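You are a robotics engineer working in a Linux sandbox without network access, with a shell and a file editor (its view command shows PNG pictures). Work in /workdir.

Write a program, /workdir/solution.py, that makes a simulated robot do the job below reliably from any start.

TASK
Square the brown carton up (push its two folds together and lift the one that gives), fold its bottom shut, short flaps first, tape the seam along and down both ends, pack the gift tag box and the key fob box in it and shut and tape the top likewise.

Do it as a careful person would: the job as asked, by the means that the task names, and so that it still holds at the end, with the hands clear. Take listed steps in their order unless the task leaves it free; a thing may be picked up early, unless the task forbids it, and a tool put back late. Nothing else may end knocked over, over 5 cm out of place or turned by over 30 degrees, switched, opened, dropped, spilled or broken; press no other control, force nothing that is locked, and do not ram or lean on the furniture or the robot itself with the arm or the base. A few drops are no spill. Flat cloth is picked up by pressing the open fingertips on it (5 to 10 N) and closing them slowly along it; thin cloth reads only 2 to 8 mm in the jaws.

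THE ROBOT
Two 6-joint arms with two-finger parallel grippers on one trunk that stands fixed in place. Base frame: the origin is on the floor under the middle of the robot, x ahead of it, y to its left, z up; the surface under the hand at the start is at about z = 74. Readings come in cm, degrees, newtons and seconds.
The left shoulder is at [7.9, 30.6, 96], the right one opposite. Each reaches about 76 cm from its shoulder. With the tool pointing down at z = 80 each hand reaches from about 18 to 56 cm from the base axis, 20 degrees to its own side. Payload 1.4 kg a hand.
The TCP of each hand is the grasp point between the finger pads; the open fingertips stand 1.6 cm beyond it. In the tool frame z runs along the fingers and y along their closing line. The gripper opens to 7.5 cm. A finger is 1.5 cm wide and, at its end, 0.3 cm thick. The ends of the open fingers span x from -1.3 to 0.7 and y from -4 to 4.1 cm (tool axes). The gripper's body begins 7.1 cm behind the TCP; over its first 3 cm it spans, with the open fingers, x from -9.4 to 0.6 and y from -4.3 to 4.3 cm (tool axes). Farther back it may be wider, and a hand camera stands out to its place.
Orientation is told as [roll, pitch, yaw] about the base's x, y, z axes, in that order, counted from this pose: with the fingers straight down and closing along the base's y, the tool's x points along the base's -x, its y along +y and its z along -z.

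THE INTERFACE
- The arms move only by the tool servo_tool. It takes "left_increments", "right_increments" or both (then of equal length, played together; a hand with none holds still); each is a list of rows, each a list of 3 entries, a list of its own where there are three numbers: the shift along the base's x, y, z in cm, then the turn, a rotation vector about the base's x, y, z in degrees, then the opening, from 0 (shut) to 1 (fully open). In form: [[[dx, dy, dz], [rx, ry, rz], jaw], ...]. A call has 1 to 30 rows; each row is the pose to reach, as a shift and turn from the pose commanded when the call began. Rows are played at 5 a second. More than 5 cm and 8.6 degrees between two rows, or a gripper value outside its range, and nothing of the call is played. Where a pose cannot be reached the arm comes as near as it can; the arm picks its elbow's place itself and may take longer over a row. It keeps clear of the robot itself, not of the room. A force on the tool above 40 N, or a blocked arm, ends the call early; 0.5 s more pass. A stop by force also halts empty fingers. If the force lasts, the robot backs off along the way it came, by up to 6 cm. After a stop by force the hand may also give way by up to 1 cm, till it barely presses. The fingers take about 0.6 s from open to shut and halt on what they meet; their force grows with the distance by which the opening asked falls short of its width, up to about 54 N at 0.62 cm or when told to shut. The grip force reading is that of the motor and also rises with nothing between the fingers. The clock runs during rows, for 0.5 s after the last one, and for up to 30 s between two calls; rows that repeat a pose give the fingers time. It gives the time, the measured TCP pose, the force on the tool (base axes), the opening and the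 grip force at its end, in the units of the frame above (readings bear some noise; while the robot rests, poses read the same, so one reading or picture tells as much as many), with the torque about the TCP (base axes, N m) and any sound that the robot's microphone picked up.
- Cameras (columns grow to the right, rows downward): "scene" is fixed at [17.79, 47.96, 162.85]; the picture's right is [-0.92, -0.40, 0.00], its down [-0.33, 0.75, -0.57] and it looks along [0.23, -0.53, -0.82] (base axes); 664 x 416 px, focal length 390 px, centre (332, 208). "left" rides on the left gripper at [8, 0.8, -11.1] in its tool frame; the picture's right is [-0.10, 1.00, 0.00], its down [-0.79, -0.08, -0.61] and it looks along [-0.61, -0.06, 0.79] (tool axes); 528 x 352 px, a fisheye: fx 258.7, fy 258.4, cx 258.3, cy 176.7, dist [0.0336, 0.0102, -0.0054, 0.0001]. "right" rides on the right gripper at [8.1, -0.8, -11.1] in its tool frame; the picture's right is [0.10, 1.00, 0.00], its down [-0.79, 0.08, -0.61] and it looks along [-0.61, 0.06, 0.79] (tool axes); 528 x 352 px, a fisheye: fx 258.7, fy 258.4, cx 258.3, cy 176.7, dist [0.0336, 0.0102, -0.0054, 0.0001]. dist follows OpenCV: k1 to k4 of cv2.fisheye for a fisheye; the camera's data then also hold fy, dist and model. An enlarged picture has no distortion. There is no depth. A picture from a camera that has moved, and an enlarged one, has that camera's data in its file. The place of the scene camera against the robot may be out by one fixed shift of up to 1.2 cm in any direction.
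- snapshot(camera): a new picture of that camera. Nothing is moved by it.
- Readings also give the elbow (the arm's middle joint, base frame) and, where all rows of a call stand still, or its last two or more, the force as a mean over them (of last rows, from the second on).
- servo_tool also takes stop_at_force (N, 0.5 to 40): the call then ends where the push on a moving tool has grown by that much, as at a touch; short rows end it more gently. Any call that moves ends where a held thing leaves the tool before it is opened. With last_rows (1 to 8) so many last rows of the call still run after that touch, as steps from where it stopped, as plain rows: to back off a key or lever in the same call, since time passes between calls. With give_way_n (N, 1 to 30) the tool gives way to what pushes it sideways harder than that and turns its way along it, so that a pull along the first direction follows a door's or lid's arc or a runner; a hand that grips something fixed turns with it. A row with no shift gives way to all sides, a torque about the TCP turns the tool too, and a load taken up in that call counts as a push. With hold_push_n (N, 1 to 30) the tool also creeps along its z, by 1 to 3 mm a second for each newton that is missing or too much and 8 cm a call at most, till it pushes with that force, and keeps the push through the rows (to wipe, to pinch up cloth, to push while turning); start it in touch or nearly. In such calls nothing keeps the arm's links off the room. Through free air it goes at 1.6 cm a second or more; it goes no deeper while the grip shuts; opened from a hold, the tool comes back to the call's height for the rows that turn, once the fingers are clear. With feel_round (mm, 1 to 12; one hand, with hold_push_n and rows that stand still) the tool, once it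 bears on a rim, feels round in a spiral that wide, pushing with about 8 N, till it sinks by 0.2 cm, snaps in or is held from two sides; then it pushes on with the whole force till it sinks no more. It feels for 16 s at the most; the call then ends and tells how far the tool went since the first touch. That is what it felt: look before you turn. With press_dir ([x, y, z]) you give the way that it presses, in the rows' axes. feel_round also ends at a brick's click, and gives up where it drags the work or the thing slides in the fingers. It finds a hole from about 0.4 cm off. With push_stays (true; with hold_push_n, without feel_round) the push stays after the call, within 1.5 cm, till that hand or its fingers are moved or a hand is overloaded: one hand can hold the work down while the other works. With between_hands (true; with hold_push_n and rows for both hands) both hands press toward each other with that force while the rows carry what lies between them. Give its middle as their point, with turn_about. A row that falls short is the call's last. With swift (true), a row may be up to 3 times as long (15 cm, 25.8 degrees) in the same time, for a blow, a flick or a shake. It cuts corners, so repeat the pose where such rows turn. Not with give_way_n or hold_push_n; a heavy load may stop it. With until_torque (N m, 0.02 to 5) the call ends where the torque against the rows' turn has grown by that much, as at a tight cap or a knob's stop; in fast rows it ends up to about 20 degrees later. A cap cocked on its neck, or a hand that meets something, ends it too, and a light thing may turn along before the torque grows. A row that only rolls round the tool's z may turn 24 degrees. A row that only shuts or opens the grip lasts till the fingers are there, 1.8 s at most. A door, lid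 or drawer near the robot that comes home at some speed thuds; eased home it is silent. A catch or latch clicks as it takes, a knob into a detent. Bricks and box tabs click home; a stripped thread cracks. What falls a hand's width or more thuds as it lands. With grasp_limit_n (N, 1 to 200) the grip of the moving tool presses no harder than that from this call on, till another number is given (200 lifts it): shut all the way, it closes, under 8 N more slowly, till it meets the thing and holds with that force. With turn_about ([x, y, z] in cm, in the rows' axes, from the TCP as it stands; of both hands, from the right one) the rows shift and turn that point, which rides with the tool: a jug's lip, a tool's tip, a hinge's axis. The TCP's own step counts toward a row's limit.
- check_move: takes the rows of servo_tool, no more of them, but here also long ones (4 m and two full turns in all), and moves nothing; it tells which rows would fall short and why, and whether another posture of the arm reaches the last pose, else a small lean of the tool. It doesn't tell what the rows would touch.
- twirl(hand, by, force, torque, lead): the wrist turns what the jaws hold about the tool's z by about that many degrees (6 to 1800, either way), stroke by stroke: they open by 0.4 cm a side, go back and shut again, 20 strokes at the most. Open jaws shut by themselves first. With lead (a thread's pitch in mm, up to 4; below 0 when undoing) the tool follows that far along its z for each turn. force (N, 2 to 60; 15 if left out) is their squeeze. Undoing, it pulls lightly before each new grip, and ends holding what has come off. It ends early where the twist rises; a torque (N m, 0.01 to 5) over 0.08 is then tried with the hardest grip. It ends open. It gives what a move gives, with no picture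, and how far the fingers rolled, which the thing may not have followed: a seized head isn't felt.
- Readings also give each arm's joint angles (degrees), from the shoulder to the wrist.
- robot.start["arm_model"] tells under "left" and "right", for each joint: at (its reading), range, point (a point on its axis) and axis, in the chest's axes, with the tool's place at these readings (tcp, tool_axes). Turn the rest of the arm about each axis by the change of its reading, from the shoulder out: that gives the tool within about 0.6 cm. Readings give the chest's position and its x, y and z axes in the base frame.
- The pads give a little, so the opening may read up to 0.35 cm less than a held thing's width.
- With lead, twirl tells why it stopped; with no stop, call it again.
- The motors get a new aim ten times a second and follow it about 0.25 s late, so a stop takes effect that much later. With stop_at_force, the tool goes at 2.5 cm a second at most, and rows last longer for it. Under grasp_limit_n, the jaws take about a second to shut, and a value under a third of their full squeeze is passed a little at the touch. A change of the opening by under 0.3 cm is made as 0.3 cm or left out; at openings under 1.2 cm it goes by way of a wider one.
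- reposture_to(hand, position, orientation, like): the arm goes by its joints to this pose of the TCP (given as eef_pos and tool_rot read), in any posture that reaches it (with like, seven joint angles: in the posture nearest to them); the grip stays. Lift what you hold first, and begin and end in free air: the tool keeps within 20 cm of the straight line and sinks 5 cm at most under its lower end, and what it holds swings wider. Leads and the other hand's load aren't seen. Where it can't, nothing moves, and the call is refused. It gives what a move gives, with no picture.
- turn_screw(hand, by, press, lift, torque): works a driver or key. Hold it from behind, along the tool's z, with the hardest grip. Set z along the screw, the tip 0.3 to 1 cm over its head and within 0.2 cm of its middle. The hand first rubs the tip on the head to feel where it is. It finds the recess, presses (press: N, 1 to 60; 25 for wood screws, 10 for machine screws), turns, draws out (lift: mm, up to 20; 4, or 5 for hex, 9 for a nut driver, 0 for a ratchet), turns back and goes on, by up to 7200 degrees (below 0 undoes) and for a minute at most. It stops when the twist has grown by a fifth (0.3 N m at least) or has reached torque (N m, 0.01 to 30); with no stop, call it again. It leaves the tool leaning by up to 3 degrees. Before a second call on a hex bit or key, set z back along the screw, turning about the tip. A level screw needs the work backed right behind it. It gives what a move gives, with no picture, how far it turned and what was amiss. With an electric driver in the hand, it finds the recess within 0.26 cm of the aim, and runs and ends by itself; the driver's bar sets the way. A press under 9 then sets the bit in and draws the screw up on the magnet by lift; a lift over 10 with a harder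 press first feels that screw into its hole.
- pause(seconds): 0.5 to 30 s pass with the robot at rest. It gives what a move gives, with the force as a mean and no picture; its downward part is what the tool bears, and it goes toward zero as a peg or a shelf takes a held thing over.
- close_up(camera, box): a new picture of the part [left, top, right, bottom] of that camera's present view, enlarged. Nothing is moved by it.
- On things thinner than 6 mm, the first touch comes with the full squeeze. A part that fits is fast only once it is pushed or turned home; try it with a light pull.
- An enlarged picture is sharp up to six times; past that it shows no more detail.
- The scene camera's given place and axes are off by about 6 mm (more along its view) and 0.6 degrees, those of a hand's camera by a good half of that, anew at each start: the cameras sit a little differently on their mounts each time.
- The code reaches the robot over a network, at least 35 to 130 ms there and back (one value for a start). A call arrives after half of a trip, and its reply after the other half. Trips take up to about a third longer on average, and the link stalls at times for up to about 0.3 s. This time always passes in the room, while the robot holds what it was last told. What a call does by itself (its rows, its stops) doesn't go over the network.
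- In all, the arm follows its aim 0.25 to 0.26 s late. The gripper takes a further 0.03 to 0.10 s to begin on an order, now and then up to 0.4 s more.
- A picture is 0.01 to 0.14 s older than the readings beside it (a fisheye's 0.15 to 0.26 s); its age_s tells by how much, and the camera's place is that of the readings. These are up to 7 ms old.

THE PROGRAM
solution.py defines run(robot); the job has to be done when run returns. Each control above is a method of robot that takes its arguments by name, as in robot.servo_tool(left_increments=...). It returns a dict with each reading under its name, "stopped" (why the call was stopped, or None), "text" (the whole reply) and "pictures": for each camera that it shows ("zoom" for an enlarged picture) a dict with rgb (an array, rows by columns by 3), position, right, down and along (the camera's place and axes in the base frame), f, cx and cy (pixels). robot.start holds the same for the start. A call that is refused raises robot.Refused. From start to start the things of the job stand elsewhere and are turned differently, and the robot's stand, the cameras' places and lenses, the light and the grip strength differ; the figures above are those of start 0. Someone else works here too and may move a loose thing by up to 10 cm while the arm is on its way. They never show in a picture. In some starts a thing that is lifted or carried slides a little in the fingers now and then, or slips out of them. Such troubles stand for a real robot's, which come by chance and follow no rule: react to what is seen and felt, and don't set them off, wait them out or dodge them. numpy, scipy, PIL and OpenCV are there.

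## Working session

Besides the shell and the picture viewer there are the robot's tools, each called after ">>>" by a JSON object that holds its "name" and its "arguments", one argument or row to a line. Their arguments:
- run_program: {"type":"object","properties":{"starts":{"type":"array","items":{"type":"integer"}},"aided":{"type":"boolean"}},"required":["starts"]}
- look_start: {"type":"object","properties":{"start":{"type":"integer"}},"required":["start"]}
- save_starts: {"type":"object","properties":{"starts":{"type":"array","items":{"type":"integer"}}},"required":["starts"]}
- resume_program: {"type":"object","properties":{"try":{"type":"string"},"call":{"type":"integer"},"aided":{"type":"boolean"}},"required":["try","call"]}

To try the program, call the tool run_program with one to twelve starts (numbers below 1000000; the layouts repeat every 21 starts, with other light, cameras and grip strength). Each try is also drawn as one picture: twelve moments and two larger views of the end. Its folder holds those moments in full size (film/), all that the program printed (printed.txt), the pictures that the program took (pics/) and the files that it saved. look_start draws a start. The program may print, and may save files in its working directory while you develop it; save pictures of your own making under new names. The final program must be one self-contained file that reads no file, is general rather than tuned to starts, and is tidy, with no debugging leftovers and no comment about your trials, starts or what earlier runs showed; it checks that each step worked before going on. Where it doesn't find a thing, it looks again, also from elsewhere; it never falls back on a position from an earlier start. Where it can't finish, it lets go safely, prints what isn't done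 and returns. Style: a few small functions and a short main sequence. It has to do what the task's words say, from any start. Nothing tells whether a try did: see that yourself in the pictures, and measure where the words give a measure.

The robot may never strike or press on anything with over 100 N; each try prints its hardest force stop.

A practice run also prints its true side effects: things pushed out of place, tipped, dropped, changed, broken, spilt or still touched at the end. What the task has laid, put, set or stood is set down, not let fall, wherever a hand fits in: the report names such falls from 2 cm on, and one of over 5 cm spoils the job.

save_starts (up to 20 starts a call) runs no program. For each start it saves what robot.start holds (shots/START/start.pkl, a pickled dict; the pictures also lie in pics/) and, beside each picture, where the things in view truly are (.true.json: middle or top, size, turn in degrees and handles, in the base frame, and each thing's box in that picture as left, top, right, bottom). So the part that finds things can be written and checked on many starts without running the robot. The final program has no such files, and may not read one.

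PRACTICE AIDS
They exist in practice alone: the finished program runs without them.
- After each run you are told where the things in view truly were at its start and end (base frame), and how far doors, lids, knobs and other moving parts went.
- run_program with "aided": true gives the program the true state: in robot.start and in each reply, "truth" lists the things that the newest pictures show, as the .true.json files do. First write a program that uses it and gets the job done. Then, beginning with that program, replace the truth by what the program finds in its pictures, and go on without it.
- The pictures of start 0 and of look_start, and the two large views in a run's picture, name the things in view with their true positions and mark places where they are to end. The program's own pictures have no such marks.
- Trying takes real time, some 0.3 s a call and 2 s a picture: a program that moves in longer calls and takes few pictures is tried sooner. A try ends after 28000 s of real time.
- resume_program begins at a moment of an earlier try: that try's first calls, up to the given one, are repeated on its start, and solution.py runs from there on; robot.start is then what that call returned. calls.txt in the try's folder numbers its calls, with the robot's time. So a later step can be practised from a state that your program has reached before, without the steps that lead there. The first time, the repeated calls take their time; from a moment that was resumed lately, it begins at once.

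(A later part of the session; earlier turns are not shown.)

```bash
cd /workdir && ls && ls prog src exp tmp && cat prog/a_model.py
```

```text
dry.py
exp
fit2.py
fit3.py
fitcam.py
last.sh
mk.sh
mont.py
pic.py
pics
pr.sh
prog
runs
shots
solution.py
src
start0
td.py
tmp
exp:
e1.py
e10.py
e11.py
e12.py
e13.py
e14.py
e15.py
e16.py
e17.py
e18.py
e19.py
e2.py
e20.py
e21.py
e22.py
e23.py
e24.py
e25.py
e26.py
e27.py
e28.py
e29.py
e3.py
e30.py
e31.py
e32.py
e33.py
e34.py
e35.py
e36.py
e37.py
e38.py
e39.py
e4.py
e40.py
e41.py
e42.py
e43.py
e44.py
e45.py
e46.py
e47.py
e48.py
e49.py
e5.py
e50.py
e51.py
e52.py
e53.py
e54.py
e6.py
e7.py
e8.py
e9.py

prog:
a_model.py
b_rig.py

src:
dev.py
geo.py
kin.py
more.py

tmp:
cal.pkl
cal2.pkl
cl.py
hv.py
lib.py
m.png
m2.png
s00.png
s01.png
s02.png
s03.png
s04.png
s05.png
s06.png
s07.png
s08.png
s09.png
s10.png
s10.py
s11.png
s12.png
s13.png
s14.png
s15.png
s16.png
s17.png
s18.png
s19.png
s2.py
s3.py
s4.py
s5.py
s6.py
s7.py
s8.py
s9.py
search.py
state.json
t1.py
t2.py
t3.py
t4.py
t5.py
when.py
"""Squares up a flat carton, shuts and tapes its bottom, packs two boxes in it, shuts and tapes its top.

Lengths are in cm, angles in degrees and forces in N, in the robot's base frame. Things are found by
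fitting their outlines to the pictures of the two hand cameras. The joints are soft, so a push is
made by commanding the joint deflection that goes with it, and it is felt the same way.
"""
from collections import namedtuple
from itertools import product

import cv2
import numpy as np
from scipy.ndimage import map_coordinates
from scipy.optimize import least_squares
from scipy.spatial.distance import cdist
from scipy.spatial.transform import Rotation

X, Y, Z = np.eye(3)
DOWN = np.diag([-1.0, 1.0, -1.0])
SIDE = {"left": 1, "right": -1}
TABLE = 74.0


class Failed(Exception):
    """A step didn't work out."""


# ---------------------------------------------------------------- geometry

def vec(*values):
    return np.array(values, float)


def unit(v):
    return v / np.linalg.norm(v)


def sin(degrees):
    return np.sin(np.radians(degrees))


def cos(degrees):
    return np.cos(np.radians(degrees))


def bearing(v):
    return np.degrees(np.arctan2(v[1], v[0]))


def wrap(angle, near=0.0, period=360):
    return near + (angle - near + period / 2) % period - period / 2


def rot(axis, degrees):
    """Rotation about a unit axis; an array of angles gives a stack of matrices."""
    a = np.asarray(degrees, float)[..., None, None]
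    K = np.array([[0, -axis[2], axis[1]], [axis[2], 0, -axis[0]], [-axis[1], axis[0], 0]])
    return np.eye(3) + sin(a) * K + (1 - cos(a)) * (K @ K)


def to_rotvec(R):
    return Rotation.from_matrix(R).as_rotvec(degrees=True)


def from_rotvec(v):
    return Rotation.from_rotvec(v, degrees=True).as_matrix()


def aim(azimuth, tilt, roll=0.0):
    """Tool axes: tilted from straight down toward an azimuth, then rolled about the fingers."""
    return rot(Z, azimuth) @ rot(Y, -tilt) @ DOWN @ rot(Z, roll)


class Frame:
    """A level frame with axes U (at the azimuth), V (to the left of U) and Z."""

    def __init__(self, origin, azimuth):
        self.origin, self.azimuth, self.axes = vec(*origin), azimuth, rot(Z, azimuth)
        self.U, self.V = self.axes.T[:2]

    def __call__(self, u, v, z):
        return self.origin + self.axes @ vec(u, v, z)

    def of(self, point):
        return (point - self.origin) @ self.axes

    def toward(self, other, share):
        return Frame(self.origin + (other.origin - self.origin) * share,
                     self.azimuth + (other.azimuth - self.azimuth) * share)


class Solid(namedtuple("Solid", "centre axes half round", defaults=[False])):
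    """A cuboid, or a disc about its third axis."""
    CUBE = np.array(list(product((-1, 1), repeat=3)))
    DISC = np.array([(cos(a), sin(a), z) for a in range(0, 360, 20) for z in (-1, 1)])

    def moved(self, R, shift):
        return self._replace(centre=R @ self.centre + shift, axes=R @ self.axes)

    def corners(self):
        return self.centre + ((self.DISC if self.round else self.CUBE) * self.half) @ self.axes.T

    def distance(self, points):
        local = np.abs((points - self.centre) @ self.axes)
        if self.round:
            local[..., :2] = np.hypot(local[..., :1], local[..., 1:2]) * vec(1, 0)
        out = local - self.half
        return np.linalg.norm(np.maximum(out, 0), axis=-1) + np.minimum(out.max(-1), 0)


def block(low, high):
    return Solid((vec(*low) + high) / 2, np.eye(3), (vec(*high) - low) / 2)


# ---------------------------------------------------------------- the arms

LIMITS = np.array([[-148, 148], [-88, 118], [16, 175], [-88, 88], [-88, 88], [-118, 118]])
STIFFNESS = np.radians(vec(80, 80, 80, 10, 10, 10)) * 100  # N cm per degree
FRICTION = vec(50, 60, 50, 8, 8, 6)  # N cm
UPPER_ARM, FOREARM, WRIST, HAND = vec(0, 0, 26.4), vec(24.5, 0, 6), vec(7.4, 0, 0), vec(4.4, 0, 16.63)
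TIP = vec(-0.3, 0, 1.6)
OPENING = 7.5


def shoulder(hand):
    return vec(6, 30 * SIDE[hand], 96)


def forward(hand, q):
    """Tool position and axes, and the points and axes of the six joints, for one or many postures."""
    q = np.moveaxis(q, -1, 0)
    swivel = rot(Z, q[0])
    upper, fore, wrist = (swivel @ rot(Y, a) for a in (q[1], q[1] + q[2] - 90, q[1] + q[2] + q[3] - 90))
    R = wrist @ rot(Z, -q[4]) @ rot(X, q[5]) @ rot(Y, 90)
    chain = shoulder(hand) + np.cumsum([swivel @ X * 0, swivel @ X * 2, upper @ UPPER_ARM, fore @ FOREARM,
                                        wrist @ WRIST, R @ Z * 0], axis=0)
    axes = [swivel @ Z, upper @ Y, upper @ Y, upper @ Y, -wrist @ Z, R @ Z]
    return chain[5] + R @ HAND, R, chain, np.array(axes)


def inverse(hand, p, R):
    """Joint angles for a tool pose; beyond the arm's length the elbow comes out stretched, past its limit."""
    wrist = p - R @ HAND - shoulder(hand)
    swivel = bearing(wrist)
    R, wrist = rot(Z, -swivel) @ R, rot(Z, -swivel) @ wrist
    sideways = -np.degrees(np.arcsin(np.clip(R[1, 2], -1, 1)))
    pitch = np.degrees(np.arctan2(-R[2, 2], R[0, 2]))
    roll = bearing(((rot(Y, pitch) @ rot(Z, -sideways)).T @ R[:, 1])[1:])
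    x, _, z = wrist - rot(Y, pitch) @ WRIST - 2 * X
    a, b, d = np.linalg.norm(UPPER_ARM), np.linalg.norm(FOREARM), np.hypot(x, z)
    at_shoulder, at_elbow = np.degrees(np.arccos(np.clip([(a * a + d * d - b * b) / (2 * a * d),
                                                          (a * a + b * b - d * d) / (2 * a * b)], -1, 1)))
    lift, elbow = bearing((z, x)) - at_shoulder, 180 - at_elbow + bearing(FOREARM[::2])
    return vec(swivel, lift, elbow, wrap(pitch - lift - elbow + 90), sideways, roll)


def margin(q):
    return np.minimum(q - LIMITS[:, 0], LIMITS[:, 1] - q).min()


def levers(hand, q, point):
    """Joint torques per newton at a point that moves with the hand."""
    _, _, chain, axes = forward(hand, q)
    return np.cross(axes, point - chain)


def hand_parts(jaw):
    """Surface points of the two fingers, the body, the motor and the camera, in the tool frame."""
    profile = [(1.6, -0.7, .25), (0.4, -1.7, .4), (-0.8, -2.8, .6), (-2, -3.8, 1), (-3.4, -5, 1.6),
               (-4.7, -7, 2.2), (-5.6, -9.5, 2.6)]
    finger = np.array([(x, jaw * OPENING / 2 + y, z) for z, back, thick in profile
                       for x in np.linspace(back, .65, int(1.8 - back / 2.5) + 1) for y in (0, thick)])
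    body = [(x, y, z) for x in np.linspace(-9.5, .6, 5) for y in (-4.3, 0, 4.3) for z in (-7, -9.4)]
    motor = [(-4.4 + 3.5 * cos(a), 3.5 * sin(a), z) for a in range(0, 360, 60) for z in (-12, -16, -20)]
    camera = list(product((6.9, 10.1), (-1.9, 1.9), (-10.9, -14.1))) + [(x, 0, -12) for x in (1, 3, 5)]
    return [finger, finger * vec(1, -1, 1), np.array(body), np.array(motor), np.array(camera)]


def arm_spheres(hand, q, jaw, load=()):
    """Centres and radii of spheres over the hand, what it carries and the links, for many postures."""
    p, R, chain, _ = forward(hand, q)
    points = np.vstack([*hand_parts(jaw), *load])
    links = [chain[i] + (chain[i + 1] - chain[i]) * t for i, n in ((1, 3), (2, 6), (3, 2))
             for t in np.linspace(0, 1, n + 1)[1:]]
    centres = np.concatenate([p[:, None] + points @ R.transpose(0, 2, 1), np.stack(links, 1)], 1)
    return centres, np.r_[np.zeros(len(points)), np.full(len(links), 3.5)]


# ---------------------------------------------------------------- the things

CARD = 0.35
HALF_LENGTH, HALF_WIDTH, HALF_HEIGHT, FLAP = 11.0, 7.5, 5.05, 7.6
LYING = np.column_stack([X, Z, -Y])
ROLLER = vec(23.55, -3.35, 0)  # from the middle of the tape gun's handle
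GUN_WEIGHT, GUN_BALANCE, GUN_HALF = 4.3, vec(11, 1.2, 0), 2.9
ROOM = [block((-50, -200, 0), (200, 200, TABLE)), block((-15, -43, 0), (15, 43, 89)),
        block((-9, -3.5, 0), (-2, 3.5, 170)), block((69, -90, 0), (200, 60, 78)),
        block((74, -60, 0), (200, 20, 104))]


def carton_solids(stance, shear, long_a=0, long_b=0, short=0, below=0):
    """Walls and flaps, resting on the table; flap angles count inward from in line with the wall."""
    slant = vec(cos(shear), sin(shear), 0)
    walls = [(-slant * HALF_WIDTH, X, HALF_LENGTH, HALF_HEIGHT, long_a),
             (slant * HALF_WIDTH, -X, HALF_LENGTH, HALF_HEIGHT, long_b),
             (X * HALF_LENGTH, slant, HALF_WIDTH, HALF_HEIGHT - CARD, short),
             (-X * HALF_LENGTH, -slant, HALF_WIDTH, HALF_HEIGHT - CARD, short)]
    solids = []
    for middle, along, length, height, above in walls:
        inward = vec(-along[1], along[0], 0)
        middle = middle - inward * CARD / 2
        solids.append(Solid(middle, np.column_stack([along, Z, inward]), vec(length, height, CARD / 2)))
        for up, fold in ((Z, above), (-Z, below)):
            out, face = up * cos(fold) + inward * sin(fold), inward * cos(fold) - up * sin(fold)
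            solids.append(Solid(middle + up * height + out * FLAP / 2, np.column_stack([along, out, face]),
                                vec(length - .3, FLAP / 2, CARD / 2)))
    solids = [s.moved(stance, 0) for s in solids]
    lowest = min(s.centre[2] - np.abs(s.axes[2]) @ s.half for s in solids)
    return [s.moved(np.eye(3), -Z * lowest) for s in solids]


def box_solids(size):
    return [Solid(Z * size[2] / 2, np.eye(3), vec(*size) / 2)]


def gun_solids():
    """Handle, hub, roll, roller and side plate of the tape gun as it lies."""
    parts = [block((-6, -1, -1.7), (7, 1, 1.7)), Solid(vec(13.05, 2.5, 2.3), np.eye(3), vec(3.1, 3.1, .3), True),
             Solid(vec(13.05, 2.5, 0), np.eye(3), vec(5.45, 5.45, 2.4), True),
             Solid(ROLLER, np.eye(3), vec(1.2, 1.2, GUN_HALF), True), block((7, -4, -GUN_HALF), (23.5, 1, -2.4))]
    return [s.moved(np.eye(3), Z * GUN_HALF) for s in parts]


class Thing:
    """Something on the table: its colour, its shape and where it is believed to be."""

    def __init__(self, name, colour, shape, pose, shown=slice(None), **form):
        self.name, self.colour, self.shape, self.form, self.shown = name, colour, shape, form, shown
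        self.pose = vec(*pose)  # x, y, azimuth

    def solids(self, pose=None, **changes):
        x, y, azimuth = self.pose if pose is None else pose
        R = rot(Z, azimuth)
        return [s.moved(R, vec(x, y, TABLE)) for s in self.shape(**{**self.form, **changes})]

    def frame(self, height=0.0):
        return Frame((*self.pose[:2], TABLE + height), self.pose[2])
```

```bash
cd /workdir && cat prog/b_rig.py
```

```text
# ---------------------------------------------------------------- moving

# A true tool pose; loads are the (point, force) pairs that act on the hand there.
Goal = namedtuple("Goal", "p R jaw loads", defaults=[None, ()])


def fingertip(tip, R, jaw=0.0, push=vec(0, 0, 0)):
    return Goal(tip - R @ TIP, R, jaw, [(tip, -push)])


def home(hand):
    """Out of the way, with the hand's camera on the working place."""
    return Goal(vec(38, 19 * SIDE[hand], 110), aim(-52 * SIDE[hand], 22), 1.0)


class Rig:
    """The two arms, their calibration and what is known of the things around them."""

    def __init__(self, robot):
        self.robot, self.reading = robot, robot.start
        self.things, self.heard = [], []
        self.errors = {hand: np.zeros(12) for hand in SIDE}  # joint zeros, camera shift, camera turn
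        self.order = {hand: self.read(hand) for hand in SIDE}  # the commanded joint angles
        self.give = {hand: np.zeros(6) for hand in SIDE}  # how far the expected loads bend the joints
        self.jaw = {hand: 1.0 for hand in SIDE}
        self.load = {hand: [] for hand in SIDE}
        self.mounts = {}
        for hand in SIDE:
            camera, (p, R, _, _) = robot.start["pictures"][hand], forward(hand, self.order[hand])
            self.mounts[hand] = (R.T @ (camera["position"] - p), R.T @ camera_axes(camera))

    def read(self, hand):
        R = Rotation.from_euler("xyz", self.reading[hand + "_tool_rot"], degrees=True).as_matrix() @ DOWN
        return inverse(hand, vec(*self.reading[hand + "_eef_pos"]), R)

    def joints(self, hand):
        return self.read(hand) + self.errors[hand][:6]

    def pose(self, hand):
        return forward(hand, self.joints(hand))[:2]

    def tip(self, hand):
        p, R = self.pose(hand)
        return p + R @ TIP

    def gap(self, hand):
        return self.reading[hand + "_finger_gap"]

    def push(self, hand, point, loads=()):
        """The force that the hand puts out at a point, beyond bearing the known loads."""
        q = self.joints(hand)
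        torque = (self.order[hand] - self.read(hand)) * STIFFNESS
        torque += sum(levers(hand, q, where) @ force for where, force in loads)
        return np.linalg.lstsq(levers(hand, q, point) / FRICTION[:, None], torque / FRICTION, rcond=None)[0]

    def solve(self, hand, goal):
        """The joint angles of a goal and how far its loads bend the joints."""
        q = inverse(hand, goal.p, goal.R)
        give = sum((levers(hand, q, where) @ force for where, force in goal.loads), np.zeros(6)) / STIFFNESS
        if margin(q - give - self.errors[hand][:6]) < 0:
            raise Failed(f"the {hand} arm can't reach {goal.p.round()}")
        return q, give

    def play(self, orders, step, turn, rest=0, **options):
        """Leads the hands together through lists of (joint command, jaw), on straight lines."""
        rows = {hand: [] for hand in orders}
        last = {hand: forward(hand, self.order[hand])[:2] for hand in orders}
        start = dict(last)
        for stage in zip(*orders.values()):
            ends = {hand: forward(hand, q)[:2] for hand, (q, _) in zip(orders, stage)}
            legs = {hand: (p - last[hand][0], to_rotvec(R @ last[hand][1].T)) for hand, (p, R) in ends.items()}
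            count = int(max(max(np.linalg.norm(d) / step, np.linalg.norm(w) / turn) for d, w in legs.values())) + 1
            for hand, (_, jaw) in zip(orders, stage):
                self.jaw[hand] = self.jaw[hand] if jaw is None else jaw
                (p, R), (d, w) = last[hand], legs[hand]
                rows[hand] += [(p + d * t, from_rotvec(w * t) @ R, float(self.jaw[hand]))
                               for t in np.arange(1, count + 1) / count]
            last = ends
        rows = {hand: way + way[-1:] * rest for hand, way in rows.items()}
        while any(rows.values()):
            count = min(min(30, within_half_turn(start[hand][1], way)) for hand, way in rows.items())
            for hand, way in rows.items():
                (p0, R0), rows[hand], start[hand] = start[hand], way[count:], way[count - 1][:2]
                options[hand + "_increments"] = [[(p - p0).tolist(), to_rotvec(R @ R0.T).tolist(), jaw]
                                                 for p, R, jaw in way[:count]]
                self.order[hand] = inverse(hand, *start[hand])
            self.call("servo_tool", orders, **options)

    def call(self, control, hands=(), **options):
        self.reading = getattr(self.robot, control)(**options)
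        lines = self.reading["text"].splitlines()
        self.heard += [sound for line in lines if line.startswith("heard:") for sound in line[6:].strip().split(", ")]
        trouble = self.reading["stopped"] or next((line for line in lines if "out of reach" in line), None)
        if trouble:
            for hand in hands:
                self.order[hand], self.give[hand] = self.read(hand), np.zeros(6)
            raise Failed(trouble)

    def move(self, step=1.0, turn=6.0, rest=0, **ways):
        """Moves one hand, or both together, through lists of goals."""
        orders = {}
        for hand, goals in ways.items():
            solved = [self.solve(hand, goal) for goal in goals]
            orders[hand] = [(q - give - self.errors[hand][:6], goal.jaw) for (q, give), goal in zip(solved, goals)]
            self.give[hand] = solved[-1][1]
        self.play(orders, step, turn, rest)

    def grip(self, hand, jaw, force=200):
        self.play({hand: [(self.order[hand], jaw)]}, 1, 1, rest=4, grasp_limit_n=force)

    def clearance(self, hand, postures, jaw, skip=None):
        """For each posture, the least distance to the room, the things and the other arm."""
        centres, radii = arm_spheres(hand, postures, jaw, self.load[hand])
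        solids = ROOM + [s for thing in self.things if thing is not skip for s in thing.solids()]
        gaps = np.min([s.distance(centres) for s in solids], axis=0)
        other = "left" if hand == "right" else "right"
        points, sizes = arm_spheres(other, self.joints(other)[None], self.jaw[other], self.load[other])
        apart = (cdist(centres.reshape(-1, 3), points[0]) - sizes).min(1).reshape(gaps.shape) - 2.5
        return (np.minimum(gaps, apart) - radii).min(1)

    def route_room(self, hand, corners, jaw):
        """Postures along a route in joint space, and by how much it keeps clear of everything."""
        legs = [np.linspace(a, b, int(np.abs(b - a).max() / 3) + 2)[1:] for a, b in zip(corners, corners[1:])]
        postures = np.vstack([corners[0], *legs])
        gaps = self.clearance(hand, postures, jaw)
        gone = np.r_[0, np.cumsum(np.linalg.norm(np.diff(forward(hand, postures)[0], axis=0), axis=1))]
        need = np.minimum(2.5, np.minimum(gaps[0] + gone / 6, gaps[-1] + (gone[-1] - gone) / 6) - .4)
        return postures, (gaps - need).min()

    def detours(self, hand, start, end):
        """Routes to try: straight, over the top, by way of home, then through random postures."""
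        def raised(q, height):
            p, R, _, _ = forward(hand, q)
            return np.clip(inverse(hand, p + Z * height, R), LIMITS[:, 0] + 8, LIMITS[:, 1] - 8)
        middle, rest = (start + end) / 2, inverse(hand, *home(hand)[:2])
        yield [start, end]
        for height in (5, 10, 16):
            yield [start, raised(middle, height), end]
            yield [start, raised(start, height), raised(end, height), end]
        yield [start, raised(start, 5), rest, raised(end, 5), end]
        chance = np.random.default_rng(0)
        for spread in np.linspace(6, 30, 150):
            yield [start, *(raised(q + chance.normal(0, spread, 6), 6) for q in (start, end)), end]

    def travel(self, hand, goal):
        """Goes to a goal through free air, round whatever is in the way."""
        end, give = self.solve(hand, goal)
        start = self.order[hand] + self.give[hand] + self.errors[hand][:6]
        jaw = self.jaw[hand] if goal.jaw is None else goal.jaw
        best = (None, -np.inf)
        for corners in self.detours(hand, start, end):
            best = max(best, self.route_room(hand, corners, max(jaw, self.jaw[hand])), key=lambda route: route[1])
            if best[1] >= 0:
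                break
        if best[1] < -1:
            raise Failed(f"the {hand} arm has no free way to {goal.p.round()}")
        postures = best[0] - np.linspace(self.give[hand], give, len(best[0])) - self.errors[hand][:6]
        self.give[hand] = give
        self.play({hand: [(q, jaw) for q in spaced(hand, postures)]}, step=4.8, turn=8.4)

    def look(self, hand):
        return View(self, hand, self.robot.snapshot(camera=hand)["pictures"][hand])


def within_half_turn(R0, rows):
    return next((i for i, row in enumerate(rows) if np.trace(row[1] @ R0.T) < -.9), len(rows))


def spaced(hand, postures):
    """The same route with one posture for each row that the servo plays."""
    p, R, _, _ = forward(hand, postures)
    turns = np.linalg.norm(to_rotvec(R[1:] @ R[:-1].transpose(0, 2, 1)), axis=1)
    rows = np.r_[0, np.cumsum(np.maximum(np.linalg.norm(np.diff(p, axis=0), axis=1) / 3.5, turns / 7.5) + 1e-6)]
    marks = np.linspace(0, rows[-1], int(rows[-1]) + 2)[1:]
    return np.column_stack([np.interp(marks, rows, q) for q in postures.T])
```

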